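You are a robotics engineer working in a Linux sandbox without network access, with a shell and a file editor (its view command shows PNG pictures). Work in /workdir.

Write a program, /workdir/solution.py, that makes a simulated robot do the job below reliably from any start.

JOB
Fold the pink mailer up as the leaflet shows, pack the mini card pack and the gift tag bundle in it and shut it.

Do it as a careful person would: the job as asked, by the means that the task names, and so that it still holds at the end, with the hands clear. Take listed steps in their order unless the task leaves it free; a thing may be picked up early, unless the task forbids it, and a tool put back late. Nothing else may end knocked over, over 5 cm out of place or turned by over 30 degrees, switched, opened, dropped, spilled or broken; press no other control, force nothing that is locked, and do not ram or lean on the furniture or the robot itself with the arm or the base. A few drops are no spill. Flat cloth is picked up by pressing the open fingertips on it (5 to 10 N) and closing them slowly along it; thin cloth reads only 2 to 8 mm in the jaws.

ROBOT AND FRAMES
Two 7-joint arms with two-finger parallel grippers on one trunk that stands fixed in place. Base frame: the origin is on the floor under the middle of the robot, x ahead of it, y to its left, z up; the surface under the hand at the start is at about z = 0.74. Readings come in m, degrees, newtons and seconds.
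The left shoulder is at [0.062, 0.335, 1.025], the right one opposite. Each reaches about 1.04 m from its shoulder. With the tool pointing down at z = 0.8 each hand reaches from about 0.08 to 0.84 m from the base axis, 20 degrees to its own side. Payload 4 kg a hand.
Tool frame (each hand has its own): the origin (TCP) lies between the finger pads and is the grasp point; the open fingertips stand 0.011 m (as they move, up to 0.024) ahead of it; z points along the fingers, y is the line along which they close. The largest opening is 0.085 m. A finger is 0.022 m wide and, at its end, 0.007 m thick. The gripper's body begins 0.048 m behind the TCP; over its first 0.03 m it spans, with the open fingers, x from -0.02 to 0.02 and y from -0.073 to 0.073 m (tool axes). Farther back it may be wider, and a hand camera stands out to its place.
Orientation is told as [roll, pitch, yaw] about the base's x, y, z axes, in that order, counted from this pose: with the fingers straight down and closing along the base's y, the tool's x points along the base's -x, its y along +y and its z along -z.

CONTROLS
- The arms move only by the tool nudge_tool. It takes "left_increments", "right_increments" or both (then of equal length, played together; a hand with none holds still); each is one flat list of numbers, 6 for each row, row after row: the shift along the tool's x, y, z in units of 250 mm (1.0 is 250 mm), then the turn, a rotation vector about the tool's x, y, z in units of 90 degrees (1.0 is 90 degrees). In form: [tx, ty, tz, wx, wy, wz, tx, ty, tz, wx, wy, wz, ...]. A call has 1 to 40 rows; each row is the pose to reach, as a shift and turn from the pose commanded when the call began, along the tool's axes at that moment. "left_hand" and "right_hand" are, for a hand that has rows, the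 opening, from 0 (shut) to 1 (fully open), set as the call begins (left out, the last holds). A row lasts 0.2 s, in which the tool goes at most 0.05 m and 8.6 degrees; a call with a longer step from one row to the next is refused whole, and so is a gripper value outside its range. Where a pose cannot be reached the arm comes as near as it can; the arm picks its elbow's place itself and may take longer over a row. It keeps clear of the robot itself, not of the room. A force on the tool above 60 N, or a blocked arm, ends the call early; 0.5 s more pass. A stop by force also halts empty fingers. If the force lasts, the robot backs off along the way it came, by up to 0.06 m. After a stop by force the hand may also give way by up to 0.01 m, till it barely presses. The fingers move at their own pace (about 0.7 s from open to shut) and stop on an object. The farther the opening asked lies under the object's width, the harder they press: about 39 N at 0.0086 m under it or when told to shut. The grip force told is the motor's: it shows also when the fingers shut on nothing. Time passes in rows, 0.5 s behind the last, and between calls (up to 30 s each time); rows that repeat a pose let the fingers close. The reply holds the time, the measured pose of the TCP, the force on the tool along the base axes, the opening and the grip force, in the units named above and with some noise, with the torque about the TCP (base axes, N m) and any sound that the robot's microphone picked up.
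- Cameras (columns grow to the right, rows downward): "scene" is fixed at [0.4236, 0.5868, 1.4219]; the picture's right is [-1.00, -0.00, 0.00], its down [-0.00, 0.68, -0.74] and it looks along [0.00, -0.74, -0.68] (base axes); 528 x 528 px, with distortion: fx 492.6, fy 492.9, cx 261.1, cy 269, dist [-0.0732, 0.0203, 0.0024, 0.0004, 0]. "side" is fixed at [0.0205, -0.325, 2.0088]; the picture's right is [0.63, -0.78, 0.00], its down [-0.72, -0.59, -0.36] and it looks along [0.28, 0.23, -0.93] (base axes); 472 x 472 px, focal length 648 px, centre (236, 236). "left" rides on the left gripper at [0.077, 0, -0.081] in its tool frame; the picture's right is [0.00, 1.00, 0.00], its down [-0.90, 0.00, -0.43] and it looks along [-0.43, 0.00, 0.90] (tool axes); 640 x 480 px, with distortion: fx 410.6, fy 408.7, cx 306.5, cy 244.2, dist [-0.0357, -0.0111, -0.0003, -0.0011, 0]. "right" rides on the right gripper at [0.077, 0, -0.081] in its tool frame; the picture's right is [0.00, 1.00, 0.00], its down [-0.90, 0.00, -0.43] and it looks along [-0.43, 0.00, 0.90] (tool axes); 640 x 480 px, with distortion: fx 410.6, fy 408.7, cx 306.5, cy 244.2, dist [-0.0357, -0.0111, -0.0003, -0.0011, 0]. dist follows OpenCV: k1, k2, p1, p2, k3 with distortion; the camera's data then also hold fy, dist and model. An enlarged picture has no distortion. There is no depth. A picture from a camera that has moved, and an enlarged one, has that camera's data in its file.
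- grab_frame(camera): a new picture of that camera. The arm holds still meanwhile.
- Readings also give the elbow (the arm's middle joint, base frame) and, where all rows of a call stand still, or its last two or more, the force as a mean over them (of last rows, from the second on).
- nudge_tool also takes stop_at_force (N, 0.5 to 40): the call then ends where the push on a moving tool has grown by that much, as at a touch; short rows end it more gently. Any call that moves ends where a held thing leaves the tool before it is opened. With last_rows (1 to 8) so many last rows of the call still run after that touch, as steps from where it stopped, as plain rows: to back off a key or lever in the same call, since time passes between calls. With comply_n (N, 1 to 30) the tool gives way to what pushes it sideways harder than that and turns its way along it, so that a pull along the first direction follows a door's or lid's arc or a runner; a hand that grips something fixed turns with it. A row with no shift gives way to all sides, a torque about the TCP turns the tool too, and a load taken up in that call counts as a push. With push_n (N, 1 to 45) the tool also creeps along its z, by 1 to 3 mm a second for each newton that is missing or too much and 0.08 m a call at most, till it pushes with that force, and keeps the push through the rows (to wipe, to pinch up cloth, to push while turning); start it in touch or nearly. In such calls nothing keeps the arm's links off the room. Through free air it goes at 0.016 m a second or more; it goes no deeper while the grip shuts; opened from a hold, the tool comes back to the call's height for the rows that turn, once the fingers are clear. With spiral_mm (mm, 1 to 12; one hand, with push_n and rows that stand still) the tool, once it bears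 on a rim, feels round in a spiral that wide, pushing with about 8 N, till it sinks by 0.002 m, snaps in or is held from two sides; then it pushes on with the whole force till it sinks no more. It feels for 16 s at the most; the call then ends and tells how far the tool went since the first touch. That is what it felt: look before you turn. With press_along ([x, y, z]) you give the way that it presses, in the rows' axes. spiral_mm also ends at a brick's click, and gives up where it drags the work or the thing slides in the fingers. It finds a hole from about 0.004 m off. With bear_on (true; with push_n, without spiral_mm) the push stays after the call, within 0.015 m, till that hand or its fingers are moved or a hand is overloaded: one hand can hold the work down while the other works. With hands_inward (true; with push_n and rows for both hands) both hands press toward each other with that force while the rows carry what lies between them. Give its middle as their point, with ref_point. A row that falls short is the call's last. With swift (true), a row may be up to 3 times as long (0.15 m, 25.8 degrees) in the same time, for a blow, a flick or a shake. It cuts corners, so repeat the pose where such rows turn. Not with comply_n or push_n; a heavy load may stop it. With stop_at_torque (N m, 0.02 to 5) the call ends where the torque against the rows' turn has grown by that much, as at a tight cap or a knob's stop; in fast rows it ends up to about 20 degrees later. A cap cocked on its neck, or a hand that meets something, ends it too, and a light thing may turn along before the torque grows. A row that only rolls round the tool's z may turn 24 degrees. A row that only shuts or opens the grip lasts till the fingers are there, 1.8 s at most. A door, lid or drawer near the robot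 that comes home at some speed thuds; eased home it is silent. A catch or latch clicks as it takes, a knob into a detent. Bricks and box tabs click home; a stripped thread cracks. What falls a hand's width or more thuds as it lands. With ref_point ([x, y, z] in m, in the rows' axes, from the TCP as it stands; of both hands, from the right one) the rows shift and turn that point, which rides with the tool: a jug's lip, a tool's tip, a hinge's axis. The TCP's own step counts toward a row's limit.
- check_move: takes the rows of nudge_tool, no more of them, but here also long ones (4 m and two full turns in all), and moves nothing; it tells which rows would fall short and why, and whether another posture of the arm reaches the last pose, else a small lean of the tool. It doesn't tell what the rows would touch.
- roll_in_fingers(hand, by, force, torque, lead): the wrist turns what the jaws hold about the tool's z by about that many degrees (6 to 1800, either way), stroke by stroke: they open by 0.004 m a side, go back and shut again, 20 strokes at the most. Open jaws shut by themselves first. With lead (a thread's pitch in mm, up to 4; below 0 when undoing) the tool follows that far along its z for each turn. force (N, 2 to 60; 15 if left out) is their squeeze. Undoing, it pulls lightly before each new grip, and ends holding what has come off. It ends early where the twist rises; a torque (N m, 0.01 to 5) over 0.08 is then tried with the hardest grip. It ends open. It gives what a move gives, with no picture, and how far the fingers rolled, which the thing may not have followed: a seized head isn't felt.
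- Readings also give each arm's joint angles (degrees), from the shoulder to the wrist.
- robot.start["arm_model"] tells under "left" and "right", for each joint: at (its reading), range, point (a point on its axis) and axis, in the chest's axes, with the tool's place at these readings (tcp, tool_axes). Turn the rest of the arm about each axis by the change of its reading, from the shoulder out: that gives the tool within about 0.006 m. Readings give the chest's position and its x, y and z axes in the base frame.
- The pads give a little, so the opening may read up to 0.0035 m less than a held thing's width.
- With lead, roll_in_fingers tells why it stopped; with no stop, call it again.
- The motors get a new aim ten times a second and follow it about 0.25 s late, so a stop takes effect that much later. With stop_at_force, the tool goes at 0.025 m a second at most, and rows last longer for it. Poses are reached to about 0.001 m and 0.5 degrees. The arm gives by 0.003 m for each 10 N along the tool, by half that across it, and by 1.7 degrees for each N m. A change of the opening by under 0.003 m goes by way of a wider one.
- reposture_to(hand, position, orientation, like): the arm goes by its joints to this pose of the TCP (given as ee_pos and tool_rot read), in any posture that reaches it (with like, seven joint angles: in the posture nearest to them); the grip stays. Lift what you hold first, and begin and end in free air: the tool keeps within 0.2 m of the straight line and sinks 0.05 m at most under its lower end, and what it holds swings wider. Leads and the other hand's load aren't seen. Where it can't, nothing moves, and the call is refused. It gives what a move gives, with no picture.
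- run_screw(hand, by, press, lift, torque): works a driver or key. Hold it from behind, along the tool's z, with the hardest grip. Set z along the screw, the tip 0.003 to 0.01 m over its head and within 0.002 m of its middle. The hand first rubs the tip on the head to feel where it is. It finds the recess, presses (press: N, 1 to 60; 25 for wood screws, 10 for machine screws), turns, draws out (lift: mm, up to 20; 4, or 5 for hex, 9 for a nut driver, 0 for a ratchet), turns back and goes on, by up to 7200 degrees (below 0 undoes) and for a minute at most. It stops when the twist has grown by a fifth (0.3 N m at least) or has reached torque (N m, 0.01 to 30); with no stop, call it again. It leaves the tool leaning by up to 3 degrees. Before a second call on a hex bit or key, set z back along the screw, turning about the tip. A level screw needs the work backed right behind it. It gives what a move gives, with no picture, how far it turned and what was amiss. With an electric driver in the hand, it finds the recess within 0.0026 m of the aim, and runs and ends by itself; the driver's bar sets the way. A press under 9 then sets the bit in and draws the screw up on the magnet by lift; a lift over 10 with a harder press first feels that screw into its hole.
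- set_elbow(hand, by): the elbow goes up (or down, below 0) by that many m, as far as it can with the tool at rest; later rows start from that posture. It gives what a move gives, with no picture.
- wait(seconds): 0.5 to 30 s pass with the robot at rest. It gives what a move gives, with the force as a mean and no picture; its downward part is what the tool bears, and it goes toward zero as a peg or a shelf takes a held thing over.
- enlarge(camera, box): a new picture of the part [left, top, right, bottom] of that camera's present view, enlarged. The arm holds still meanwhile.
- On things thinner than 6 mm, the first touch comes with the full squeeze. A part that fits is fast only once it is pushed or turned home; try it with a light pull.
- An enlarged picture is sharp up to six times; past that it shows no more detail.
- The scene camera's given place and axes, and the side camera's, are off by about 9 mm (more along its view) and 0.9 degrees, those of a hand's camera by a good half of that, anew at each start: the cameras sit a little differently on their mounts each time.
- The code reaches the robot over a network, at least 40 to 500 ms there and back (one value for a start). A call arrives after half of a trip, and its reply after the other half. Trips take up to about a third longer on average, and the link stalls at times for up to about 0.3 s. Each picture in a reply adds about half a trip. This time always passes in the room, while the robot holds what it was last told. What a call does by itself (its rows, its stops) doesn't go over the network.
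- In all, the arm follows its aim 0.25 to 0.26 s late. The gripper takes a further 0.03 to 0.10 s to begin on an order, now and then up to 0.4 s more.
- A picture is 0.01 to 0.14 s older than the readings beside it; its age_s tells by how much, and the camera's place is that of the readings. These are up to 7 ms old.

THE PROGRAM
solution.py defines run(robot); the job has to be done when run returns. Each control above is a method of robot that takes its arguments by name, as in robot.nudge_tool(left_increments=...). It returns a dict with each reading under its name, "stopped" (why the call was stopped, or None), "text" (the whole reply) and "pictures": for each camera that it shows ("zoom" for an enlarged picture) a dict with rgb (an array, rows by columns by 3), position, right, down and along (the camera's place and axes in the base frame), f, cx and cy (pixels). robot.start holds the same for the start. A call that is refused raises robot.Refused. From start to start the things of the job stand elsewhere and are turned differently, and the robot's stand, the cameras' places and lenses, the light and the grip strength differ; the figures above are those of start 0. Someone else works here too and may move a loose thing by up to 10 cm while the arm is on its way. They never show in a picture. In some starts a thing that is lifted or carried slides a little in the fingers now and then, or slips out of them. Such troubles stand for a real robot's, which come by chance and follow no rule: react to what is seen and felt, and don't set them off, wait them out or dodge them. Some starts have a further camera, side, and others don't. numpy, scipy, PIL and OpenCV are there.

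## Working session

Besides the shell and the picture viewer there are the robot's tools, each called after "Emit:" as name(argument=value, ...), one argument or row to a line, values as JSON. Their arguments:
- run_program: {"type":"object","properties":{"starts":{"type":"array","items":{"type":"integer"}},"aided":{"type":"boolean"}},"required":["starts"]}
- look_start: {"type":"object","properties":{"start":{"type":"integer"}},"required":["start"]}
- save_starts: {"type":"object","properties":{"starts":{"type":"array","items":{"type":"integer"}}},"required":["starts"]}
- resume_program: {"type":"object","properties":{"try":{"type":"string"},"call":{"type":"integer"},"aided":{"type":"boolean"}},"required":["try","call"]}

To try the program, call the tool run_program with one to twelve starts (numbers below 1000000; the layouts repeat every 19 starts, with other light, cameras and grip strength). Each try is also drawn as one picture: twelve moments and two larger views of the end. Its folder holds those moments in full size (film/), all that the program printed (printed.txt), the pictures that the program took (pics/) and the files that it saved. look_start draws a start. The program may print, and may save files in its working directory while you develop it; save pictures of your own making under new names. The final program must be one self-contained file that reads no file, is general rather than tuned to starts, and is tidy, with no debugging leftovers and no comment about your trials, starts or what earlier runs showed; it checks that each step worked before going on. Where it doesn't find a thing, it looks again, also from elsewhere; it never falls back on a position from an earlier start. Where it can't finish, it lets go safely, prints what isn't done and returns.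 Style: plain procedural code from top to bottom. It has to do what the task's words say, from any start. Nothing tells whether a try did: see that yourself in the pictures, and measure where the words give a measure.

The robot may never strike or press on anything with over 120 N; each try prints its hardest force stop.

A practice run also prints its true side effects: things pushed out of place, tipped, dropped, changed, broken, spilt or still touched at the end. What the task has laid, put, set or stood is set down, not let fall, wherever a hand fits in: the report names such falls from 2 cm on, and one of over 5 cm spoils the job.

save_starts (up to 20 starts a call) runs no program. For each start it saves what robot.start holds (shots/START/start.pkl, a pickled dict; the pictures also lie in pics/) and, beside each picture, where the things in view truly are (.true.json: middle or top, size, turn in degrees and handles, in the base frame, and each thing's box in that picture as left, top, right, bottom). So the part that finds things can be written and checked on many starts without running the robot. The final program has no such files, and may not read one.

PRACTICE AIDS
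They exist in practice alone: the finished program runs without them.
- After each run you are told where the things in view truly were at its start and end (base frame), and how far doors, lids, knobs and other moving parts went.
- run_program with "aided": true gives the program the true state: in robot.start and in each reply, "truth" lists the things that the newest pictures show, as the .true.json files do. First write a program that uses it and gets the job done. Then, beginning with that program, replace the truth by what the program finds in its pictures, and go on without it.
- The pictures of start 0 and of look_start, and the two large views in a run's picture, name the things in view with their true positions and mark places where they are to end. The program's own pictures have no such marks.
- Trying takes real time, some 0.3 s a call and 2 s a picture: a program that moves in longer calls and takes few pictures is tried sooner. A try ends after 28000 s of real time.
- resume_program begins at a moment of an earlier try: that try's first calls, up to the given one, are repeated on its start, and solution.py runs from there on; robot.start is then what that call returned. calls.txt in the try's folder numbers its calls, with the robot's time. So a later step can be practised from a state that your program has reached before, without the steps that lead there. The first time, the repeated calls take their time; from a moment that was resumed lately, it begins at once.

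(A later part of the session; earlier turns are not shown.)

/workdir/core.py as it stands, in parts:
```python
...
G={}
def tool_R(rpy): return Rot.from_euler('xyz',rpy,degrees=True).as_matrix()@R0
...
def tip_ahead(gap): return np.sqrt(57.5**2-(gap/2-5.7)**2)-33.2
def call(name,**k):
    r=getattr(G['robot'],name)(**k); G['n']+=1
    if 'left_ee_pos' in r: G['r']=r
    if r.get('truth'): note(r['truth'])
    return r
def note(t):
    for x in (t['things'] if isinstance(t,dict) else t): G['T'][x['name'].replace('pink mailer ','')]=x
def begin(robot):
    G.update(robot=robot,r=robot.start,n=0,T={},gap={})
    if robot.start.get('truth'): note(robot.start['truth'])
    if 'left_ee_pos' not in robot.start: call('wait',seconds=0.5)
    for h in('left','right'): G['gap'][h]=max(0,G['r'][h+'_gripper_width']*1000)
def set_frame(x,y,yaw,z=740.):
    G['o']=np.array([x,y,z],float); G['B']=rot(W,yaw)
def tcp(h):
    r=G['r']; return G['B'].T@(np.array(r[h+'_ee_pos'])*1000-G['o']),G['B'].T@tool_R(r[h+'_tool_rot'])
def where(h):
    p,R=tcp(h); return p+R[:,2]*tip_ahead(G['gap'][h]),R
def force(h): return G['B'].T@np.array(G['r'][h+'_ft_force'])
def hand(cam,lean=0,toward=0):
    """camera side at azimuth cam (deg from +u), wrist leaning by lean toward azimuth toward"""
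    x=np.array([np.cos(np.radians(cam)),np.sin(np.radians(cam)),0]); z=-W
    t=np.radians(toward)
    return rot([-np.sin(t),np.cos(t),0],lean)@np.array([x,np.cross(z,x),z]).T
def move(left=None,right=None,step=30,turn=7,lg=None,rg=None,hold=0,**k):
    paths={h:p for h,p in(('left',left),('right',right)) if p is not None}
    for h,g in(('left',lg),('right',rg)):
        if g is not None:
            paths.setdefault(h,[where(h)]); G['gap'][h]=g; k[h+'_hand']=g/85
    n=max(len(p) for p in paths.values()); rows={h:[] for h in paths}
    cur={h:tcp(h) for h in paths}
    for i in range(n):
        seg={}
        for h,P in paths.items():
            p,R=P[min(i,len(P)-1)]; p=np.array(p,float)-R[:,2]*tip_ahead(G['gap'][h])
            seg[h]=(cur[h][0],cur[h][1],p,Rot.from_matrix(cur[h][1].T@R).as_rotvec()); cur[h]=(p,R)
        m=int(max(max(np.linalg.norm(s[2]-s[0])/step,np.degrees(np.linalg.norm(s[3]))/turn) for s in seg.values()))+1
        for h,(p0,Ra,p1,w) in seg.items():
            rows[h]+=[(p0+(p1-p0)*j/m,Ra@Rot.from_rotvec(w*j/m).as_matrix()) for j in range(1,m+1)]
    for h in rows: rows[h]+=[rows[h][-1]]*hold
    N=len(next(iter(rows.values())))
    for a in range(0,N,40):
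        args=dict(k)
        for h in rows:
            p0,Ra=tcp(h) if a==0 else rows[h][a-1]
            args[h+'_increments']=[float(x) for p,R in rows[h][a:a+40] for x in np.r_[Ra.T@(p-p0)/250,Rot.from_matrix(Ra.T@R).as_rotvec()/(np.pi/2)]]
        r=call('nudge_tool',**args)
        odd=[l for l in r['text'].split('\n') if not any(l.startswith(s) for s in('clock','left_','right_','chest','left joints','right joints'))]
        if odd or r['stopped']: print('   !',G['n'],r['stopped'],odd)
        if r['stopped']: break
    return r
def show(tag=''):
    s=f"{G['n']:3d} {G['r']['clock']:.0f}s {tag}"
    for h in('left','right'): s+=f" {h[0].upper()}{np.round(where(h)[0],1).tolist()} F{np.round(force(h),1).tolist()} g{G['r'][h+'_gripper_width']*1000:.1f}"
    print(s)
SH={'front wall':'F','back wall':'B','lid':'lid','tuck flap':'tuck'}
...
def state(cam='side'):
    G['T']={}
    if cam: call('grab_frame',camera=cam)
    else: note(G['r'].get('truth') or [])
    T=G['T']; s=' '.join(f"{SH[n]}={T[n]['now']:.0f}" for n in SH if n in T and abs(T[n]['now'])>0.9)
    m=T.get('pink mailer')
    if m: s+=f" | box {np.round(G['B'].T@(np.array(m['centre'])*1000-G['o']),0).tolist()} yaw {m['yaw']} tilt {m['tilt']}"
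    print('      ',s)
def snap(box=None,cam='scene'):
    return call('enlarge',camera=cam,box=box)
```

```bash
cd /workdir; python3 - <<'E'
s=open('core.py').read()
s=s.replace("""    for h in('left','right'): G['gap'][h]=max(0,G['r'][h+'_gripper_width']*1000)
""","""    G['cmd']={}
    for h in('left','right'): G['gap'][h]=max(0,G['r'][h+'_gripper_width']*1000); sync(h)
def sync(h):
    r=G['r']; G['cmd'][h]=(np.array(r[h+'_ee_pos'])*1000,tool_R(r[h+'_tool_rot']))
def cmd(h):
    p,R=G['cmd'][h]; return G['B'].T@(p-G['o']),G['B'].T@R
def aim(h):
    p,R=cmd(h); return p+R[:,2]*tip_ahead(G['gap'][h]),R
""")
s=s.replace("paths.setdefault(h,[where(h)])","paths.setdefault(h,[aim(h)])").replace("cur={h:tcp(h) for h in paths}","cur={h:cmd(h) for h in paths}")
s=s.replace("p0,Ra=tcp(h) if a==0 else rows[h][a-1]","p0,Ra=cmd(h); p,R=rows[h][a:a+40][-1]; G['cmd'][h]=(G['B']@p+G['o'],G['B']@R)")
s=s.replace("""        if odd or r['stopped']: print('   !',G['n'],r['stopped'],odd)
""","""        if odd: print('   !',G['n'],[o[:48] if o.startswith('stopped in') and 'as was asked' in o else o for o in odd])
        for h in rows:
            if r['stopped'] or 'push_n' in k or any('reach' in o for o in odd): sync(h)
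""")
s=s.replace("""g{G['r'][h+'_gripper_width']*1000:.1f}\"""","""e{np.round(where(h)[0]-aim(h)[0],1).tolist()}\"""")
s=s.replace("""def show(tag=''):
""","""def show(tag='',hs=('left','right')):
""").replace("for h in('left','right'): s+=","for h in hs: s+=")
s=s.replace("    print(s)\n","    print(s.replace(', ',' '))\n")
s=s.replace("""def begin(robot):
""","""LOG=[]
def print(*a):
    LOG.append(' '.join(str(x) for x in a)); open('log.txt','w').write('\\n'.join(LOG)+'\\n')
def begin(robot):
""")
open('core.py','w').write(s)
E
cat > e.py <<'E'
def run(robot):
    begin(robot); set_frame(425.6,-68.7,-91.8)
    L=hand(-110,30,180); R=hand(-90,0,0)
    move(left=[([-40,0,60],L)],right=[([50,-128,60],R)],lg=0,rg=0); show()
    for i in range(2): call('wait',seconds=1); show()
    for d in ([0,5,0],[0,10,0],[0,5,0],[0,0,0],[0,0,-5],[0,0,-10],[0,0,0],[5,0,0],[0,0,0]):
        move(right=[(np.array([50,-128,60])+d,R)],step=3,hold=1); show(d,['right'])
    move(left=[([-40,0,15],L)],right=[([50,-128,6],R)]); show()
    move(left=[([-40,0,0],L)],stop_at_force=3,step=2); show('touch')
    move(left=[aim('left')],hold=5,push_n=15,bear_on=True,press_along=[float(x) for x in L.T@-W]); show('press')
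    move(right=[([50,-128,-3],R)],stop_at_force=3,step=2); show('touch')
    move(right=[([50,-128,0.3],R)]); show()
    move(right=[([50,-120,0.3],R)],stop_at_force=2,step=0.5); show('edge')
    p=aim('right')[0]
    for dw,dv in((3,0.4),(6,0.8),(10,1.5),(15,3),(20,5),(25,9),(25,15),(25,25),(25,35)):
        move(right=[(p+[0,dv,dw],R)],step=2,hold=3); show('',['right']); state()
    snap([180,170,420,410])
E
cat core.py e.py > solution.py
```

```text
(no output)
```

Emit:
run_program(
  starts=[4],
  aided=true,
)

```text
start 4: the program ran to its end; ended at 49 s after 37 calls; force stops 0; side effects: card mailer is still touched; picture: runs/005_start4/film.png
truly, at the start (base frame, m): pink mailer middle [0.426, -0.069, 0.741], turned -92.0 degrees; mini card pack middle [0.501, 0.256, 0.749], turned -29.0 degrees; pink mailer inside top [0.43, -0.069, 0.743], turned -92.0 degrees; gift tag bundle middle [0.458, -0.375, 0.749], turned 75.0 degrees; pink mailer right inner wall middle [0.42, -0.252, 0.741], turned to 0.0 degrees (shut 90.0, open 0.0); pink mailer right wall top middle [0.421, -0.22, 0.741], turned to 0.0 degrees (shut 90.0, open 0.0); pink mailer right back ear middle [0.504, -0.18, 0.741], turned to 0.0 degrees (shut 90.0, open 0.0); pink mailer right outer wall middle [0.422, -0.187, 0.741], turned to -0.0 degrees (shut 90.0, open 0.0); pink mailer right lid wing middle [0.588, -0.173, 0.741], turned to 0.0 degrees (shut 90.0, open 0.0); pink mailer right front ear middle [0.34, -0.175, 0.741], turned to -0.0 degrees (shut 90.0, open 0.0); pink mailer back wall middle [0.509, -0.071, 0.741], turned to -0.0 degrees (shut 90.0, open 0.0); pink mailer lid middle [0.591, -0.074, 0.741], turned to -0.0 degrees (shut 90.0, open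 0.0); pink mailer left inner wall middle [0.431, 0.114, 0.741], turned to 0.0 degrees (shut 90.0, open 0.0); pink mailer left wall top middle [0.43, 0.082, 0.741], turned to 0.0 degrees (shut 90.0, open 0.0); pink mailer left outer wall middle [0.429, 0.049, 0.741], turned to -0.0 degrees (shut 90.0, open 0.0); pink mailer front wall middle [0.342, -0.066, 0.741], turned to 0.0 degrees (shut 90.0, open 0.0)
truly, at the end (base frame, m): pink mailer middle [0.426, -0.069, 0.741], turned -92.0 degrees; mini card pack middle [0.501, 0.256, 0.749], turned -29.0 degrees; pink mailer inside top [0.43, -0.069, 0.743], turned -92.0 degrees; gift tag bundle middle [0.458, -0.375, 0.749], turned 75.0 degrees; pink mailer front wall middle [0.343, -0.066, 0.742], turned to 0.1 degrees (shut 90.0, open 0.0); pink mailer left outer wall middle [0.429, 0.049, 0.741], turned to 0.0 degrees (shut 90.0, open 0.0); pink mailer right front ear middle [0.341, -0.175, 0.742], turned to 0.0 degrees (shut 90.0, open 0.0); pink mailer back wall middle [0.51, -0.071, 0.741], turned to 0.0 degrees (shut 90.0, open 0.0); pink mailer left wall top middle [0.43, 0.082, 0.742], turned to -0.0 degrees (shut 90.0, open 0.0); pink mailer left back ear middle [0.511, 0.037, 0.742], turned to 0.0 degrees (shut 90.0, open 0.0); pink mailer left front ear middle [0.347, 0.042, 0.742], turned to 0.0 degrees (shut 90.0, open 0.0); pink mailer right outer wall middle [0.422, -0.187, 0.741], turned to 0.0 degrees (shut 90.0, open 0.0); pink mailer left inner wall middle [0.431, 0.114, 0.742], turned to -0.0 degrees (shut 90.0, open 0.0); pink mailer right wall top middle [0.421, -0.22, 0.742], turned to -0.0 degrees (shut 90.0, open 0.0); pink mailer right inner wall middle [0.421, -0.252, 0.742], turned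 to -0.0 degrees (shut 90.0, open 0.0); pink mailer left lid wing middle [0.595, 0.025, 0.741], turned to 0.0 degrees (shut 90.0, open 0.0)
truly, parts that move: pink mailer right inner wall turns from 90 (shut) to 0 (open) degrees: 0 at the start, 0 to 0 on the way, -0 at the end; pink mailer right wall top turns from 90 (shut) to 0 (open) degrees: 0 at the start, 0 to 0 on the way, -0 at the end; pink mailer right back ear turns from 90 (shut) to 0 (open) degrees: 0 at the start, 0 to 0 on the way, 0 at the end; pink mailer right outer wall turns from 90 (shut) to 0 (open) degrees: -0 at the start, -0 to -0 on the way, 0 at the end; pink mailer right lid wing turns from 90 (shut) to 0 (open) degrees: 0 at the start, 0 to 0 on the way, 0 at the end; pink mailer right front ear turns from 90 (shut) to 0 (open) degrees: -0 at the start, -0 to -0 on the way, 0 at the end; pink mailer back wall turns from 90 (shut) to 0 (open) degrees: -0 at the start, -0 to -0 on the way, 0 at the end; pink mailer lid turns from 90 (shut) to 0 (open) degrees: -0 at the start, -0 to -0 on the way, -0 at the end
```

```bash
cd /workdir; d=$(ls -d runs/* | tail -1); ls $d; cat $d/log.txt
```

```text
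calls.txt
film
film.png
log.txt
pics
printed.txt
solution.py
  1 3s  L[-38.6 0.2 58.0] F[0.2 -0.3 -0.7] e[1.4 0.2 -2.0] R[52.8 -128.1 57.7] F[-0.1 -0.2 0.5] e[2.8 -0.1 -2.3]
  2 5s  L[-38.5 0.2 58.0] F[0.1 -0.1 -1.0] e[1.5 0.2 -2.0] R[52.7 -128.0 57.7] F[0.0 -0.1 -0.3] e[2.7 -0.0 -2.3]
  3 7s  L[-38.5 0.2 58.0] F[-0.4 0.2 -1.1] e[1.5 0.2 -2.0] R[52.7 -128.0 57.7] F[0.1 0.6 -0.8] e[2.7 -0.0 -2.3]
  4 8s [0 5 0] R[50.6 -122.9 58.9] F[-0.6 -0.1 0.8] e[0.6 0.1 -1.1]
  5 9s [0 10 0] R[50.2 -117.6 59.9] F[0.2 0.2 0.1] e[0.2 0.4 -0.1]
  6 10s [0 5 0] R[51.0 -122.0 60.0] F[-0.0 0.1 0.0] e[1.0 1.0 -0.0]
  7 12s [0 0 0] R[50.2 -128.0 59.7] F[0.1 0.3 0.3] e[0.2 0.0 -0.3]
  8 13s [0 0 -5] R[50.2 -128.0 55.0] F[-0.9 -0.4 0.0] e[0.2 -0.0 -0.0]
  9 14s [0 0 -10] R[50.1 -128.0 50.1] F[0.1 0.4 0.4] e[0.1 -0.0 0.1]
 10 16s [0 0 0] R[49.8 -129.1 59.5] F[-0.6 0.4 0.1] e[-0.2 -1.1 -0.5]
 11 17s [5 0 0] R[54.5 -128.7 59.3] F[0.4 -0.2 0.2] e[-0.5 -0.7 -0.7]
 12 18s [0 0 0] R[49.5 -127.5 59.4] F[0.2 -0.2 0.3] e[-0.5 0.5 -0.6]
 13 19s  L[-39.6 -1.5 15.6] F[0.6 -0.3 -0.2] e[0.4 -1.5 0.6] R[48.8 -129.0 6.5] F[-0.3 -0.2 -0.2] e[-1.2 -1.0 0.5]
   ! 14 ['stopped in row 7 (left hand): the force on the t']
 14 21s touch L[-39.3 0.6 6.1] F[-1.4 -0.1 2.6] e[0.0 0.0 0.0] R[49.0 -128.9 6.4] F[-0.8 -0.5 0.1] e[-1.0 -0.9 0.4]
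 15 23s press L[-39.5 0.7 5.0] F[-1.3 -2.7 15.7] e[0.0 0.0 0.0] R[49.0 -129.0 6.5] F[-0.0 0.4 -0.2] e[-1.0 -1.0 0.5]
   ! 16 ['stopped in row 5 (right hand): the force on the ']
 16 25s touch L[-39.5 0.7 5.0] F[-1.7 -1.0 15.1] e[0.0 0.0 0.0] R[49.2 -129.0 -0.0] F[0.0 -0.3 1.2] e[0.0 0.0 0.0]
 17 26s  L[-39.5 0.7 5.0] F[0.2 -1.5 15.5] e[0.0 0.0 0.0] R[49.7 -128.0 -0.0] F[0.7 0.3 -0.4] e[-0.3 -0.0 -0.3]
   ! 18 ['stopped in row 15 (right hand): the force on the']
 18 29s edge L[-39.5 0.8 5.0] F[-1.8 -1.6 14.3] e[-0.0 0.1 0.0] R[50.5 -123.9 0.6] F[-0.4 -0.0 -0.6] e[0.0 0.0 0.0]
 19 31s  R[50.3 -123.3 3.1] F[-0.0 0.4 -0.6] e[-0.2 0.2 -0.5]
        | box [0.0, 0.0, 1.0] yaw -92.0 tilt 0
 21 33s  R[49.9 -122.8 5.5] F[0.9 0.1 -0.1] e[-0.6 0.3 -1.1]
        | box [0.0, 0.0, 1.0] yaw -92.0 tilt 0
 23 35s  R[49.6 -121.9 10.7] F[0.2 0.2 0.2] e[-1.0 0.5 0.1]
        | box [0.0, 0.0, 1.0] yaw -92.0 tilt 0
 25 37s  R[50.2 -120.1 15.7] F[-0.3 0.3 -0.2] e[-0.3 0.8 0.1]
        | box [0.0, 0.0, 1.0] yaw -92.0 tilt 0
 27 39s  R[50.1 -118.8 20.3] F[0.0 -0.2 1.1] e[-0.5 0.1 -0.3]
        | box [0.0, 0.0, 1.0] yaw -92.0 tilt 0
 29 41s  R[49.7 -114.7 25.6] F[-0.7 -0.4 0.8] e[-0.8 0.2 -0.0]
        | box [0.0, 0.0, 1.0] yaw -92.0 tilt 0
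 31 43s  R[49.5 -108.2 25.7] F[0.2 -0.9 -0.1] e[-1.0 0.7 0.1]
        | box [0.0, 0.0, 1.0] yaw -92.0 tilt 0
 33 46s  R[49.7 -99.8 25.7] F[-0.4 -0.3 -0.3] e[-0.9 -0.9 0.1]
        | box [0.0, 0.0, 1.0] yaw -92.0 tilt 0
 35 48s  R[49.6 -88.6 26.3] F[-0.4 -0.4 0.5] e[-0.9 0.3 0.7]
        | box [0.0, 0.0, 1.0] yaw -92.0 tilt 0
```

```bash
cd /workdir; cat >> core.py <<'E'
def along(R,d): return [float(x) for x in R.T@np.array(d,float)]
E
cat > e.py <<'E'
def run(robot):
    begin(robot); set_frame(425.6,-68.7,-91.8)
    R=hand(-90,0,0)
    state()
    move(right=[aim('right')],hold=3,push_n=4,press_along=along(R,V)); show()
    p=aim('right')[0]
    move(right=[(p+[0,0.5,8],R)],step=1,push_n=4,press_along=along(R,V)); show(); state(None)
    p=aim('right')[0]
    move(right=[(p+[0,2,8],R)],step=1,push_n=3,press_along=along(R,V)); show(); state(None)
    p=aim('right')[0]
    for dw,dv in((0,4),(0,10),(0,20),(5,30),(10,40),(15,50),(15,55),(15,45),(15,30)):
        move(right=[(p+[0,dv,dw],R)],step=3,hold=4); show('',['right']); state(None)
    state()
    snap([180,170,420,410])
E
cat core.py e.py > solution.py
```

```text
(no output)
```

Emit:
resume_program(
  try="runs/005_start4",
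  call=18,
  aided=true,
)

```text
start 4: the program ran to its end; ended at 56 s after 15 calls; force stops 0; side effects: card mailer is still touched; picture: runs/006_start4/film.png
truly, at the start (base frame, m): pink mailer middle [0.426, -0.069, 0.741], turned -92.0 degrees; mini card pack middle [0.501, 0.256, 0.749], turned -29.0 degrees; pink mailer inside top [0.43, -0.069, 0.743], turned -92.0 degrees; gift tag bundle middle [0.458, -0.375, 0.749], turned 75.0 degrees; pink mailer right inner wall middle [0.42, -0.252, 0.741], turned to 0.0 degrees (shut 90.0, open 0.0); pink mailer right wall top middle [0.421, -0.22, 0.741], turned to 0.0 degrees (shut 90.0, open 0.0); pink mailer right back ear middle [0.504, -0.18, 0.741], turned to 0.0 degrees (shut 90.0, open 0.0); pink mailer right outer wall middle [0.422, -0.187, 0.741], turned to -0.0 degrees (shut 90.0, open 0.0); pink mailer right lid wing middle [0.588, -0.173, 0.741], turned to 0.0 degrees (shut 90.0, open 0.0); pink mailer right front ear middle [0.34, -0.175, 0.741], turned to -0.0 degrees (shut 90.0, open 0.0); pink mailer back wall middle [0.509, -0.071, 0.741], turned to -0.0 degrees (shut 90.0, open 0.0); pink mailer lid middle [0.591, -0.074, 0.741], turned to -0.0 degrees (shut 90.0, open 0.0); pink mailer left inner wall middle [0.431, 0.114, 0.741], turned to 0.0 degrees (shut 90.0, open 0.0); pink mailer left wall top middle [0.43, 0.082, 0.741], turned to 0.0 degrees (shut 90.0, open 0.0); pink mailer left outer wall middle [0.429, 0.049, 0.741], turned to -0.0 degrees (shut 90.0, open 0.0); pink mailer front wall middle [0.342, -0.066, 0.741], turned to 0.0 degrees (shut 90.0, open 0.0)
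truly, at the end (base frame, m): pink mailer middle [0.428, -0.069, 0.741], turned -91.0 degrees; mini card pack middle [0.501, 0.256, 0.749], turned -29.0 degrees; pink mailer inside top [0.432, -0.069, 0.743], turned -91.0 degrees; gift tag bundle middle [0.458, -0.375, 0.749], turned 75.0 degrees; pink mailer left outer wall middle [0.429, 0.049, 0.742], turned to 0.0 degrees (shut 90.0, open 0.0); pink mailer front wall middle [0.345, -0.068, 0.742], turned to 0.8 degrees (shut 90.0, open 0.0); pink mailer right front ear middle [0.344, -0.176, 0.742], turned to 0.0 degrees (shut 90.0, open 0.0); pink mailer back wall middle [0.512, -0.07, 0.741], turned to 0.0 degrees (shut 90.0, open 0.0); pink mailer left wall top middle [0.43, 0.082, 0.742], turned to -0.0 degrees (shut 90.0, open 0.0); pink mailer left back ear middle [0.511, 0.039, 0.742], turned to 0.0 degrees (shut 90.0, open 0.0); pink mailer left front ear middle [0.347, 0.041, 0.742], turned to 0.0 degrees (shut 90.0, open 0.0); pink mailer right outer wall middle [0.426, -0.187, 0.742], turned to 0.0 degrees (shut 90.0, open 0.0); pink mailer left inner wall middle [0.43, 0.114, 0.742], turned to -0.0 degrees (shut 90.0, open 0.0); pink mailer right wall top middle [0.426, -0.22, 0.742], turned to -0.0 degrees (shut 90.0, open 0.0); pink mailer right inner wall middle [0.425, -0.252, 0.742], turned to -0.0 degrees (shut 90.0, open 0.0); pink mailer left lid wing middle [0.595, 0.027, 0.741], turned to 0.0 degrees (shut 90.0, open 0.0)
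truly, parts that move: pink mailer right inner wall turns from 90 (shut) to 0 (open) degrees: 0 at the start, 0 to 0 on the way, -0 at the end; pink mailer right wall top turns from 90 (shut) to 0 (open) degrees: 0 at the start, 0 to 0 on the way, -0 at the end; pink mailer right back ear turns from 90 (shut) to 0 (open) degrees: 0 at the start, 0 to 0 on the way, -0 at the end; pink mailer right outer wall turns from 90 (shut) to 0 (open) degrees: -0 at the start, -0 to -0 on the way, 0 at the end; pink mailer right lid wing turns from 90 (shut) to 0 (open) degrees: 0 at the start, 0 to 0 on the way, 0 at the end; pink mailer right front ear turns from 90 (shut) to 0 (open) degrees: -0 at the start, -0 to -0 on the way, 0 at the end; pink mailer back wall turns from 90 (shut) to 0 (open) degrees: -0 at the start, -0 to -0 on the way, 0 at the end; pink mailer lid turns from 90 (shut) to 0 (open) degrees: -0 at the start, -0 to -0 on the way, -0 at the end
```

```bash
cd /workdir; d=$(ls -d runs/* | tail -1); echo $d; cat $d/log.txt
```

```text
runs/006_start4
        | box [0.0, 0.0, 1.0] yaw -92.0 tilt 0
  2 31s  L[-39.4 1.2 4.9] F[-1.3 -1.7 15.4] e[0.0 0.4 -0.1] R[50.9 -122.4 1.4] F[0.6 -3.2 1.5] e[0.0 0.0 0.0]
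  3 34s  L[-39.6 1.6 5.1] F[-1.4 -0.5 14.2] e[-0.1 0.7 0.1] R[50.0 -117.8 9.4] F[0.6 -0.1 -1.1] e[0.0 0.0 0.0]
        | box [0.0, 2.0, 1.0] yaw -91.0 tilt 0
  4 36s  L[-39.6 1.6 5.1] F[-1.5 -0.9 13.9] e[-0.1 0.7 0.1] R[50.1 -105.1 17.1] F[0.6 -0.3 0.1] e[0.0 0.0 0.0]
        | box [0.0, 2.0, 1.0] yaw -91.0 tilt 0
  5 38s  R[50.0 -100.9 16.4] F[-0.1 0.2 -0.3] e[-0.1 0.2 -0.7]
        | box [0.0, 2.0, 1.0] yaw -91.0 tilt 0
  6 40s  R[50.1 -95.3 17.1] F[0.0 0.0 0.6] e[-0.0 -0.2 0.0]
        | box [0.0, 2.0, 1.0] yaw -91.0 tilt 0
  7 42s  R[49.9 -85.2 16.5] F[0.0 -0.4 0.3] e[-0.1 -0.1 -0.6]
        | box [0.0, 2.0, 1.0] yaw -91.0 tilt 0
  8 44s  R[50.1 -74.6 22.2] F[0.1 -0.8 0.0] e[0.0 0.5 0.1]
        | box [0.0, 2.0, 1.0] yaw -91.0 tilt 0
  9 46s  R[51.0 -65.0 27.3] F[0.2 -0.2 0.3] e[0.9 0.1 0.2]
        | box [0.0, 2.0, 1.0] yaw -91.0 tilt 0
 10 49s  R[49.6 -55.1 31.5] F[-0.2 -0.4 -0.1] e[-0.5 -0.0 -0.6]
        | box [0.0, 2.0, 1.0] yaw -91.0 tilt 0
 11 50s  R[49.7 -50.3 31.7] F[-0.1 0.5 -0.2] e[-0.3 -0.2 -0.4]
        | box [0.0, 2.0, 1.0] yaw -91.0 tilt 0
 12 53s  R[50.2 -59.8 32.0] F[0.3 -0.4 -0.4] e[0.2 0.3 -0.1]
        | box [0.0, 2.0, 1.0] yaw -91.0 tilt 0
 13 55s  R[50.3 -74.3 32.2] F[0.1 -0.3 -0.7] e[0.2 0.8 0.1]
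        | box [0.0, 2.0, 1.0] yaw -91.0 tilt 0
        | box [0.0, 2.0, 1.0] yaw -91.0 tilt 0
```

```bash
cd /workdir; cat >> core.py <<'E'
def ang(n):
    note(G['r'].get('truth') or [])
    return {SH[k]:v['now'] for k,v in G['T'].items() if k in SH}.get(n)
def reframe():
    T=G['T']; P={'right inner wall':(183.1,0),'left inner wall':(-183.1,0),'right outer wall':(118,0),'left outer wall':(-118,0),'right wall top':(151,0),'left wall top':(-151,0),'back wall':(0,83.5),'lid':(0,165.4),'tuck flap':(0,243.6),'left back ear':(-108.6,82.1),'right back ear':(108.6,82.1),'pink mailer':(0,0),'left lid wing':(-98.6,166),'right lid wing':(98.6,166)}
    K=[k for k in P if k in T and T[k]['centre'][2]<0.7435]
    a=np.array([complex(*P[k]) for k in K]); b=np.array([complex(*T[k]['centre'][:2])*1000 for k in K])
    if len(K)<4: set_frame(T['pink mailer']['centre'][0]*1000,T['pink mailer']['centre'][1]*1000,T['pink mailer']['yaw']); return
    e=((b-b.mean())*np.conj(a-a.mean())).sum(); e/=abs(e); o=b.mean()-e*a.mean()
    set_frame(o.real,o.imag,np.degrees(np.angle(e))); print('   frame',round(o.real,1),round(o.imag,1),round(np.degrees(np.angle(e)),2))
E
cat > e.py <<'E'
def run(robot):
    begin(robot); set_frame(425.6,-68.7,-91.8)
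    L=hand(180,35,180); L=hand(0,35,180)
    move(left=[([-20,0,60],L)],right=[([60,-160,60],hand(-90))],lg=75,rg=85); show()
    move(left=[([-20,0,15],L)]); show()
    move(left=[([-20,0,0],L)],stop_at_force=3,step=2); show('touch')
    move(left=[aim('left')],hold=5,push_n=20,bear_on=True,press_along=along(L,-W)); show('press')
    state()
    for lean,toward,gap in((0,90,85),(15,90,85),(0,90,0)):
        reframe()
        R=hand(0,lean,toward)
        if gap:
            # finger on the -v side; its pad edge is the point
            s=1 if R[1,1]<0 else -1
            off=-R[:,1]*s*gap/2
            if lean: R=hand(0,lean,-90)
        if gap==85 and lean:
            gap=0; R=hand(-90,lean,90); off=np.array([0,-11*np.cos(np.radians(lean)),11*np.sin(np.radians(lean))])
        elif gap==0: R=hand(-90); off=np.array([0,-11,0])
        else: gap=30; off=np.array([0,15,0])
        if gap==30:
            R=hand(0,7,-90); off=-R[:,1]*s*gap/2
        print('test',lean,gap,off)
        move(right=[(off+[60,-119,25],R)],rg=gap)
        move(right=[(off+[60,-119,5],R)],step=10)
        move(right=[(off+[60,-119,-5],R)],stop_at_force=3,step=1); show('table',['right'])
        p=aim('right')[0]
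        move(right=[(p+[0,12,-0.3],R)],stop_at_force=4,step=0.5); show('edge',['right'])
        move(right=[aim('right')],hold=3,push_n=4,press_along=along(R,V)); show('push',['right'])
        for i in range(7):
            p=aim('right')[0]
            move(right=[(p+[0,0,2],R)],step=1,push_n=4,press_along=along(R,V)); show(f"F={ang('F')}",['right'])
            if force('right')[1]>-1 and ang('F')<2: break
        move(right=[(aim('right')[0]+[0,-10,0],R),(aim('right')[0]+[0,-10,20],R)])
        state(None)
E
cat core.py e.py > solution.py
```

```text
(no output)
```

Emit:
run_program(
  starts=[4],
  aided=true,
)

```text
start 4: the program ran to its end; ended at 54 s after 33 calls; force stops 0; side effects: card mailer is still touched; picture: runs/007_start4/film.png
truly, at the start (base frame, m): pink mailer middle [0.426, -0.069, 0.741], turned -92.0 degrees; mini card pack middle [0.501, 0.256, 0.749], turned -29.0 degrees; pink mailer inside top [0.43, -0.069, 0.743], turned -92.0 degrees; gift tag bundle middle [0.458, -0.375, 0.749], turned 75.0 degrees; pink mailer right inner wall middle [0.42, -0.252, 0.741], turned to 0.0 degrees (shut 90.0, open 0.0); pink mailer right wall top middle [0.421, -0.22, 0.741], turned to 0.0 degrees (shut 90.0, open 0.0); pink mailer right back ear middle [0.504, -0.18, 0.741], turned to 0.0 degrees (shut 90.0, open 0.0); pink mailer right outer wall middle [0.422, -0.187, 0.741], turned to -0.0 degrees (shut 90.0, open 0.0); pink mailer right lid wing middle [0.588, -0.173, 0.741], turned to 0.0 degrees (shut 90.0, open 0.0); pink mailer right front ear middle [0.34, -0.175, 0.741], turned to -0.0 degrees (shut 90.0, open 0.0); pink mailer back wall middle [0.509, -0.071, 0.741], turned to -0.0 degrees (shut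 90.0, open 0.0); pink mailer lid middle [0.591, -0.074, 0.741], turned to -0.0 degrees (shut 90.0, open 0.0); pink mailer left inner wall middle [0.431, 0.114, 0.741], turned to 0.0 degrees (shut 90.0, open 0.0); pink mailer left wall top middle [0.43, 0.082, 0.741], turned to 0.0 degrees (shut 90.0, open 0.0); pink mailer left outer wall middle [0.429, 0.049, 0.741], turned to -0.0 degrees (shut 90.0, open 0.0); pink mailer front wall middle [0.342, -0.066, 0.741], turned to 0.0 degrees (shut 90.0, open 0.0)
truly, at the end (base frame, m): pink mailer middle [0.426, -0.069, 0.741], turned -92.0 degrees; mini card pack middle [0.501, 0.256, 0.749], turned -29.0 degrees; pink mailer inside top [0.43, -0.069, 0.743], turned -92.0 degrees; gift tag bundle middle [0.458, -0.375, 0.749], turned 75.0 degrees; pink mailer right front ear middle [0.341, -0.176, 0.742], turned to 0.0 degrees (shut 90.0, open 0.0); pink mailer front wall middle [0.343, -0.067, 0.742], turned to 1.0 degrees (shut 90.0, open 0.0); pink mailer back wall middle [0.51, -0.071, 0.741], turned to 0.0 degrees (shut 90.0, open 0.0); pink mailer left outer wall middle [0.43, 0.049, 0.742], turned to 0.0 degrees (shut 90.0, open 0.0); pink mailer left back ear middle [0.511, 0.037, 0.742], turned to 0.0 degrees (shut 90.0, open 0.0); pink mailer left front ear middle [0.347, 0.042, 0.742], turned to 0.0 degrees (shut 90.0, open 0.0); pink mailer left wall top middle [0.43, 0.082, 0.742], turned to -0.0 degrees (shut 90.0, open 0.0); pink mailer right outer wall middle [0.423, -0.187, 0.741], turned to 0.0 degrees (shut 90.0, open 0.0); pink mailer left inner wall middle [0.431, 0.114, 0.742], turned to -0.0 degrees (shut 90.0, open 0.0); pink mailer right back ear middle [0.506, -0.18, 0.742], turned to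 0.0 degrees (shut 90.0, open 0.0); pink mailer lid middle [0.592, -0.074, 0.742], turned to -0.0 degrees (shut 90.0, open 0.0); pink mailer right wall top middle [0.422, -0.22, 0.742], turned to -0.0 degrees (shut 90.0, open 0.0)
truly, parts that move: pink mailer right inner wall turns from 90 (shut) to 0 (open) degrees: 0 at the start, 0 to 0 on the way, -0 at the end; pink mailer right wall top turns from 90 (shut) to 0 (open) degrees: 0 at the start, 0 to 0 on the way, -0 at the end; pink mailer right back ear turns from 90 (shut) to 0 (open) degrees: 0 at the start, 0 to 0 on the way, 0 at the end; pink mailer right outer wall turns from 90 (shut) to 0 (open) degrees: -0 at the start, -0 to -0 on the way, 0 at the end; pink mailer right lid wing turns from 90 (shut) to 0 (open) degrees: 0 at the start, 0 to 0 on the way, 0 at the end; pink mailer right front ear turns from 90 (shut) to 0 (open) degrees: -0 at the start, -0 to -0 on the way, 0 at the end; pink mailer back wall turns from 90 (shut) to 0 (open) degrees: -0 at the start, -0 to -0 on the way, 0 at the end; pink mailer lid turns from 90 (shut) to 0 (open) degrees: -0 at the start, -0 to -0 on the way, -0 at the end
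```

```bash
cd /workdir; d=$(ls -d runs/* | tail -1); echo $d; cat $d/log.txt
```

```text
runs/007_start4
  1 4s  L[-18.4 -1.1 58.6] F[0.2 -0.2 -0.6] e[1.6 -1.1 -1.4] R[60.8 -159.6 59.3] F[0.0 -0.2 0.5] e[0.8 0.4 -0.7]
  2 5s  L[-19.0 -0.6 15.8] F[-0.9 -0.8 -1.2] e[1.0 -0.6 0.8] R[60.6 -159.2 59.5] F[-0.7 0.7 -0.1] e[0.6 0.8 -0.5]
   ! 3 ['stopped in row 6 (left hand): the force on the t']
  3 6s touch L[-19.6 -0.6 9.1] F[-1.2 -0.9 0.7] e[0.0 0.0 0.0] R[60.6 -159.3 59.5] F[-0.4 -0.0 -0.7] e[0.6 0.7 -0.5]
  4 9s press L[-17.9 0.2 8.4] F[-0.3 0.4 17.0] e[0.0 0.0 0.0] R[60.5 -159.4 59.5] F[-0.9 0.2 -0.4] e[0.5 0.6 -0.5]
        | box [0.0, 0.0, 1.0] yaw -92.0 tilt 0
   frame 425.6 -69.0 -91.74
test 0 30 [6.84624865e-18 1.48881923e+01 1.82804015e+00]
   ! 8 ['stopped in row 6 (right hand): the force on the ']
  8 16s table R[59.3 -103.1 2.3] F[-0.4 -0.0 0.3] e[0.0 0.0 0.0]
   ! 9 ['stopped in row 7 (right hand): the force on the ']
  9 18s edge R[60.2 -100.3 2.4] F[0.5 -0.2 -0.3] e[0.0 0.0 0.0]
 10 20s push R[60.5 -97.0 2.3] F[-0.5 -3.4 1.4] e[0.0 0.0 0.0]
 11 20s F=0.9 R[60.5 -96.9 3.1] F[0.2 -3.6 -1.4] e[0.0 0.0 0.0]
 12 22s F=2.9 R[60.7 -96.8 5.2] F[-0.5 -4.7 -0.1] e[0.0 0.0 0.0]
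 13 23s F=4.6 R[60.7 -96.4 7.0] F[-1.8 -4.2 -1.1] e[0.0 0.0 0.0]
 14 24s F=6.4 R[61.1 -96.1 9.1] F[-0.3 -3.2 -1.9] e[0.0 0.0 0.0]
 15 25s F=0.2 R[60.5 -93.0 12.1] F[-0.8 0.1 0.4] e[0.0 0.0 0.0]
        | box [-0.0, 0.0, 1.0] yaw -92.0 tilt 0
   frame 426.1 -69.1 -91.55
test 15 0 [  0.         -10.62518409   2.8470095 ]
   ! 19 ['stopped in row 8 (right hand): the force on the ']
 19 34s table R[60.1 -131.2 2.8] F[1.0 -0.3 0.7] e[0.0 0.0 0.0]
   ! 20 ['stopped in row 9 (right hand): the force on the ']
 20 36s edge R[59.4 -128.4 2.7] F[-0.2 -0.2 0.3] e[0.0 0.0 0.0]
 21 38s push R[59.9 -124.2 2.7] F[-0.2 -3.2 -0.1] e[0.0 0.0 0.0]
 22 39s F=1.2 R[59.7 -124.1 3.5] F[-1.8 -3.5 -1.5] e[0.0 0.0 0.0]
 23 40s F=2.5 R[60.2 -123.7 6.1] F[-0.4 -2.2 -0.6] e[0.0 0.0 0.0]
 24 42s F=2.7 R[60.2 -123.2 7.9] F[-0.5 -4.4 -1.3] e[0.0 0.0 0.0]
 25 43s F=1.1 R[60.1 -120.2 10.7] F[0.2 1.0 -0.1] e[0.0 0.0 0.0]
       F=1 | box [-0.0, -0.0, 1.0] yaw -92.0 tilt 0
   frame 426.2 -69.1 -91.51
test 0 0 [  0 -11   0]
   ! 29 ['stopped in row 7 (right hand): the force on the ']
 29 48s table R[59.8 -130.9 -0.1] F[-0.2 -0.4 -0.2] e[0.0 0.0 0.0]
   ! 30 ['stopped in row 4 (right hand): the force on the ']
 30 50s edge R[59.7 -131.0 -0.1] F[-0.3 -1.0 -0.2] e[0.0 0.0 0.0]
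 31 51s push R[59.8 -127.8 -0.0] F[0.6 -0.7 3.2] e[0.0 0.0 0.0]
 32 53s F=1.1 R[59.7 -124.2 1.1] F[0.6 -0.4 0.0] e[0.0 0.0 0.0]
       F=1 | box [-0.0, -0.0, 1.0] yaw -92.0 tilt 0
```

```bash
cd /workdir; cat > e.py <<'E'
def run(robot):
    begin(robot); set_frame(425.6,-68.7,-91.8)
    L=hand(0,35,180)
    move(left=[aim('left')],hold=5,push_n=30,bear_on=True,press_along=along(L,-W)); show('press')
    state(); reframe()
    gap=20
    R=hand(0,3,-90); s=1 if R[1,1]<0 else -1; off=-R[:,1]*s*gap/2
    move(right=[(off+[60,-118,25],R)],rg=gap)
    move(right=[(off+[60,-118,4],R)],step=10)
    move(right=[(off+[60,-118,-5],R)],stop_at_force=3,step=1); show('table',['right'])
    p=aim('right')[0]
    move(right=[(p+[0,4,0],R)],step=1.5); show('edge',['right'])
    move(right=[aim('right')],hold=3,push_n=9,press_along=along(R,V)); show('push')
    p=aim('right')[0]
    move(right=[(p+[0,1,12],R)],step=3,push_n=9,press_along=along(R,V)); show(f"F={ang('F')}")
    p=aim('right')[0]
    move(right=[(p+[0,3,8],R)],step=3,push_n=6,press_along=along(R,V)); show(f"F={ang('F')}",['right'])
    p=aim('right')[0]
    for dv,dw in((5,3),(12,5),(20,8),(30,10),(20,10),(5,5)):
        move(right=[(p+[0,dv,dw],R)],step=3,hold=5); show(f"F={ang('F')}",['right'])
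    state()
    snap([180,170,420,410])
E
cat core.py e.py > solution.py
```

```text
(no output)
```

Emit:
resume_program(
  try="runs/007_start4",
  call=4,
  aided=true,
)

```text
start 4: the program ran to its end; ended at 37 s after 17 calls; force stops 0; side effects: card mailer is still touched; picture: runs/008_start4/film.png
truly, at the start (base frame, m): pink mailer middle [0.426, -0.069, 0.741], turned -92.0 degrees; mini card pack middle [0.501, 0.256, 0.749], turned -29.0 degrees; pink mailer inside top [0.43, -0.069, 0.743], turned -92.0 degrees; gift tag bundle middle [0.458, -0.375, 0.749], turned 75.0 degrees; pink mailer right inner wall middle [0.42, -0.252, 0.741], turned to 0.0 degrees (shut 90.0, open 0.0); pink mailer right wall top middle [0.421, -0.22, 0.741], turned to 0.0 degrees (shut 90.0, open 0.0); pink mailer right back ear middle [0.504, -0.18, 0.741], turned to 0.0 degrees (shut 90.0, open 0.0); pink mailer right outer wall middle [0.422, -0.187, 0.741], turned to -0.0 degrees (shut 90.0, open 0.0); pink mailer right lid wing middle [0.588, -0.173, 0.741], turned to 0.0 degrees (shut 90.0, open 0.0); pink mailer right front ear middle [0.34, -0.175, 0.741], turned to -0.0 degrees (shut 90.0, open 0.0); pink mailer back wall middle [0.509, -0.071, 0.741], turned to -0.0 degrees (shut 90.0, open 0.0); pink mailer lid middle [0.591, -0.074, 0.741], turned to -0.0 degrees (shut 90.0, open 0.0); pink mailer left inner wall middle [0.431, 0.114, 0.741], turned to 0.0 degrees (shut 90.0, open 0.0); pink mailer left wall top middle [0.43, 0.082, 0.741], turned to 0.0 degrees (shut 90.0, open 0.0); pink mailer left outer wall middle [0.429, 0.049, 0.741], turned to -0.0 degrees (shut 90.0, open 0.0); pink mailer front wall middle [0.342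, -0.066, 0.741], turned to 0.0 degrees (shut 90.0, open 0.0)
truly, at the end (base frame, m): pink mailer middle [0.426, -0.069, 0.741], turned -92.0 degrees; mini card pack middle [0.501, 0.256, 0.749], turned -29.0 degrees; pink mailer inside top [0.43, -0.069, 0.743], turned -92.0 degrees; gift tag bundle middle [0.458, -0.375, 0.749], turned 75.0 degrees; pink mailer right front ear middle [0.34, -0.175, 0.742], turned to 0.0 degrees (shut 90.0, open 0.0); pink mailer front wall middle [0.343, -0.067, 0.741], turned to 0.0 degrees (shut 90.0, open 0.0); pink mailer back wall middle [0.51, -0.072, 0.741], turned to 0.0 degrees (shut 90.0, open 0.0); pink mailer left outer wall middle [0.43, 0.049, 0.742], turned to 0.1 degrees (shut 90.0, open 0.0); pink mailer right outer wall middle [0.422, -0.187, 0.741], turned to 0.0 degrees (shut 90.0, open 0.0); pink mailer left front ear middle [0.347, 0.042, 0.742], turned to 0.0 degrees (shut 90.0, open 0.0); pink mailer left back ear middle [0.511, 0.037, 0.742], turned to 0.0 degrees (shut 90.0, open 0.0); pink mailer right wall top middle [0.421, -0.22, 0.742], turned to -0.0 degrees (shut 90.0, open 0.0); pink mailer left wall top middle [0.431, 0.082, 0.742], turned to -0.0 degrees (shut 90.0, open 0.0); pink mailer right inner wall middle [0.42, -0.252, 0.742], turned to -0.0 degrees (shut 90.0, open 0.0); pink mailer left inner wall middle [0.432, 0.114, 0.742], turned to -0.0 degrees (shut 90.0, open 0.0); pink mailer right back ear middle [0.505, -0.18, 0.742], turned to 0.0 degrees (shut 90.0, open 0.0)
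truly, parts that move: pink mailer right inner wall turns from 90 (shut) to 0 (open) degrees: 0 at the start, 0 to 0 on the way, -0 at the end; pink mailer right wall top turns from 90 (shut) to 0 (open) degrees: 0 at the start, 0 to 0 on the way, -0 at the end; pink mailer right back ear turns from 90 (shut) to 0 (open) degrees: 0 at the start, 0 to 0 on the way, 0 at the end; pink mailer right outer wall turns from 90 (shut) to 0 (open) degrees: -0 at the start, -0 to -0 on the way, 0 at the end; pink mailer right lid wing turns from 90 (shut) to 0 (open) degrees: 0 at the start, 0 to 0 on the way, 0 at the end; pink mailer right front ear turns from 90 (shut) to 0 (open) degrees: -0 at the start, -0 to -0 on the way, 0 at the end; pink mailer back wall turns from 90 (shut) to 0 (open) degrees: -0 at the start, -0 to -0 on the way, 0 at the end; pink mailer lid turns from 90 (shut) to 0 (open) degrees: -0 at the start, -0 to -0 on the way, -0 at the end
```

```bash
cd /workdir; d=$(ls -d runs/* | tail -1); echo $d; cat $d/log.txt
```

```text
runs/008_start4
  1 10s press L[-18.1 0.1 7.8] F[-3.7 -3.1 29.2] e[0.0 0.0 0.0] R[60.3 -159.7 59.8] F[-0.2 0.6 0.4] e[-0.1 -0.2 0.1]
        | box [0.0, 0.0, 1.0] yaw -92.0 tilt 0
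   frame 425.7 -69.1 -91.69
   ! 5 ['stopped in row 5 (right hand): the force on the ']
  5 17s table R[59.4 -108.9 2.1] F[-0.0 0.3 0.3] e[0.0 0.0 0.0]
  6 18s edge R[59.8 -103.9 2.6] F[0.4 0.3 1.0] e[0.5 1.0 0.5]
  7 20s push L[-18.3 0.1 7.8] F[-2.5 -3.0 30.1] e[0.1 -0.0 -0.0] R[58.8 -94.5 3.6] F[0.6 -1.5 3.5] e[0.0 0.0 0.0]
  8 21s F=0.0 L[-18.3 0.1 7.8] F[-2.3 -2.0 29.2] e[0.1 -0.0 -0.0] R[59.5 -77.3 14.6] F[-0.4 0.1 -0.3] e[0.0 0.0 0.0]
  9 23s F=0.0 R[59.6 -67.4 22.3] F[0.0 -0.7 -0.6] e[0.0 0.0 0.0]
 10 25s F=0.0 R[59.7 -62.6 25.5] F[-1.0 0.3 0.0] e[0.1 -0.2 0.2]
 11 27s F=0.0 R[58.3 -55.1 26.8] F[0.2 0.9 -0.5] e[-1.3 0.4 -0.5]
 12 29s F=0.0 R[59.2 -47.2 29.6] F[-0.4 1.0 -0.6] e[-0.4 0.3 -0.7]
 13 32s F=0.0 R[59.0 -37.8 32.2] F[-0.2 -0.4 0.8] e[-0.6 -0.3 -0.1]
 14 34s F=0.0 R[58.5 -47.6 32.3] F[0.3 1.0 -0.3] e[-1.1 -0.1 -0.0]
 15 37s F=0.0 R[58.9 -62.7 27.5] F[0.1 0.0 1.0] e[-0.7 -0.2 0.2]
        | box [-0.0, 0.0, 1.0] yaw -92.0 tilt 0
```

```bash
cd /workdir; cat > e.py <<'E'
def run(robot):
    begin(robot); set_frame(425.6,-68.7,-91.8)
    L=hand(0,35,180)
    state(); reframe()
    gap=85
    R=hand(0,4,-90); s=1 if R[1,1]<0 else -1; off=-R[:,1]*s*gap/2
    move(right=[(off+[60,-118,25],R)],rg=gap)
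    move(right=[(off+[60,-118,4],R)],step=10)
    move(right=[(off+[60,-118,-5],R)],stop_at_force=3,step=1); show('table',['right'])
    p=aim('right')[0]
    move(right=[(p+[0,4,0],R)],step=1.5); show('edge',['right'])
    move(right=[aim('right')],hold=3,push_n=9,press_along=along(R,V)); show('push')
    p=aim('right')[0]
    move(right=[(p+[0,1,12],R)],step=3,push_n=9,press_along=along(R,V)); show(f"F={ang('F')}")
    p=aim('right')[0]
    move(right=[(p+[0,3,8],R)],step=3,push_n=6,press_along=along(R,V)); show(f"F={ang('F')}",['right'])
    p=aim('right')[0]
    for dv,dw in((5,3),(12,5),(20,8),(30,10),(20,10),(5,5)):
        move(right=[(p+[0,dv,dw],R)],step=3,hold=5); show(f"F={ang('F')}",['right'])
    state()
    snap([180,170,420,410])
E
cat core.py e.py > solution.py
```

```text
(no output)
```

Emit:
resume_program(
  try="runs/007_start4",
  call=4,
  aided=true,
)

```text
start 4: the program ran to its end; ended at 35 s after 16 calls; force stops 0; side effects: card mailer is still touched; picture: runs/009_start4/film.png
truly, at the start (base frame, m): pink mailer middle [0.426, -0.069, 0.741], turned -92.0 degrees; mini card pack middle [0.501, 0.256, 0.749], turned -29.0 degrees; pink mailer inside top [0.43, -0.069, 0.743], turned -92.0 degrees; gift tag bundle middle [0.458, -0.375, 0.749], turned 75.0 degrees; pink mailer right inner wall middle [0.42, -0.252, 0.741], turned to 0.0 degrees (shut 90.0, open 0.0); pink mailer right wall top middle [0.421, -0.22, 0.741], turned to 0.0 degrees (shut 90.0, open 0.0); pink mailer right back ear middle [0.504, -0.18, 0.741], turned to 0.0 degrees (shut 90.0, open 0.0); pink mailer right outer wall middle [0.422, -0.187, 0.741], turned to -0.0 degrees (shut 90.0, open 0.0); pink mailer right lid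 wing middle [0.588, -0.173, 0.741], turned to 0.0 degrees (shut 90.0, open 0.0); pink mailer right front ear middle [0.34, -0.175, 0.741], turned to -0.0 degrees (shut 90.0, open 0.0); pink mailer back wall middle [0.509, -0.071, 0.741], turned to -0.0 degrees (shut 90.0, open 0.0); pink mailer lid middle [0.591, -0.074, 0.741], turned to -0.0 degrees (shut 90.0, open 0.0); pink mailer left inner wall middle [0.431, 0.114, 0.741], turned to 0.0 degrees (shut 90.0, open 0.0); pink mailer left wall top middle [0.43, 0.082, 0.741], turned to 0.0 degrees (shut 90.0, open 0.0); pink mailer left outer wall middle [0.429, 0.049, 0.741], turned to -0.0 degrees (shut 90.0, open 0.0); pink mailer front wall middle [0.342, -0.066, 0.741], turned to 0.0 degrees (shut 90.0, open 0.0)
truly, at the end (base frame, m): pink mailer middle [0.426, -0.069, 0.741], turned -92.0 degrees; mini card pack middle [0.501, 0.256, 0.749], turned -29.0 degrees; pink mailer inside top [0.43, -0.069, 0.743], turned -92.0 degrees; gift tag bundle middle [0.458, -0.375, 0.749], turned 75.0 degrees; pink mailer right outer wall middle [0.422, -0.187, 0.741], turned to 0.0 degrees (shut 90.0, open 0.0); pink mailer right front ear middle [0.34, -0.175, 0.742], turned to 0.0 degrees (shut 90.0, open 0.0); pink mailer front wall middle [0.343, -0.067, 0.741], turned to 0.0 degrees (shut 90.0, open 0.0); pink mailer back wall middle [0.51, -0.072, 0.741], turned to 0.0 degrees (shut 90.0, open 0.0); pink mailer left outer wall middle [0.43, 0.049, 0.742], turned to 0.1 degrees (shut 90.0, open 0.0); pink mailer right wall top middle [0.421, -0.22, 0.742], turned to -0.0 degrees (shut 90.0, open 0.0); pink mailer left front ear middle [0.347, 0.042, 0.742], turned to 0.0 degrees (shut 90.0, open 0.0); pink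 mailer left back ear middle [0.511, 0.037, 0.742], turned to 0.0 degrees (shut 90.0, open 0.0); pink mailer left wall top middle [0.431, 0.082, 0.742], turned to -0.0 degrees (shut 90.0, open 0.0); pink mailer right back ear middle [0.505, -0.18, 0.742], turned to 0.0 degrees (shut 90.0, open 0.0); pink mailer right inner wall middle [0.42, -0.252, 0.742], turned to -0.0 degrees (shut 90.0, open 0.0); pink mailer left inner wall middle [0.432, 0.114, 0.742], turned to -0.0 degrees (shut 90.0, open 0.0)
truly, parts that move: pink mailer right inner wall turns from 90 (shut) to 0 (open) degrees: 0 at the start, 0 to 0 on the way, -0 at the end; pink mailer right wall top turns from 90 (shut) to 0 (open) degrees: 0 at the start, 0 to 0 on the way, -0 at the end; pink mailer right back ear turns from 90 (shut) to 0 (open) degrees: 0 at the start, 0 to 0 on the way, 0 at the end; pink mailer right outer wall turns from 90 (shut) to 0 (open) degrees: -0 at the start, -0 to -0 on the way, 0 at the end; pink mailer right lid wing turns from 90 (shut) to 0 (open) degrees: 0 at the start, 0 to 0 on the way, 0 at the end; pink mailer right front ear turns from 90 (shut) to 0 (open) degrees: -0 at the start, -0 to -0 on the way, 0 at the end; pink mailer back wall turns from 90 (shut) to 0 (open) degrees: -0 at the start, -0 to -0 on the way, 0 at the end; pink mailer lid turns from 90 (shut) to 0 (open) degrees: -0 at the start, -0 to -0 on the way, 0 at the end
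```

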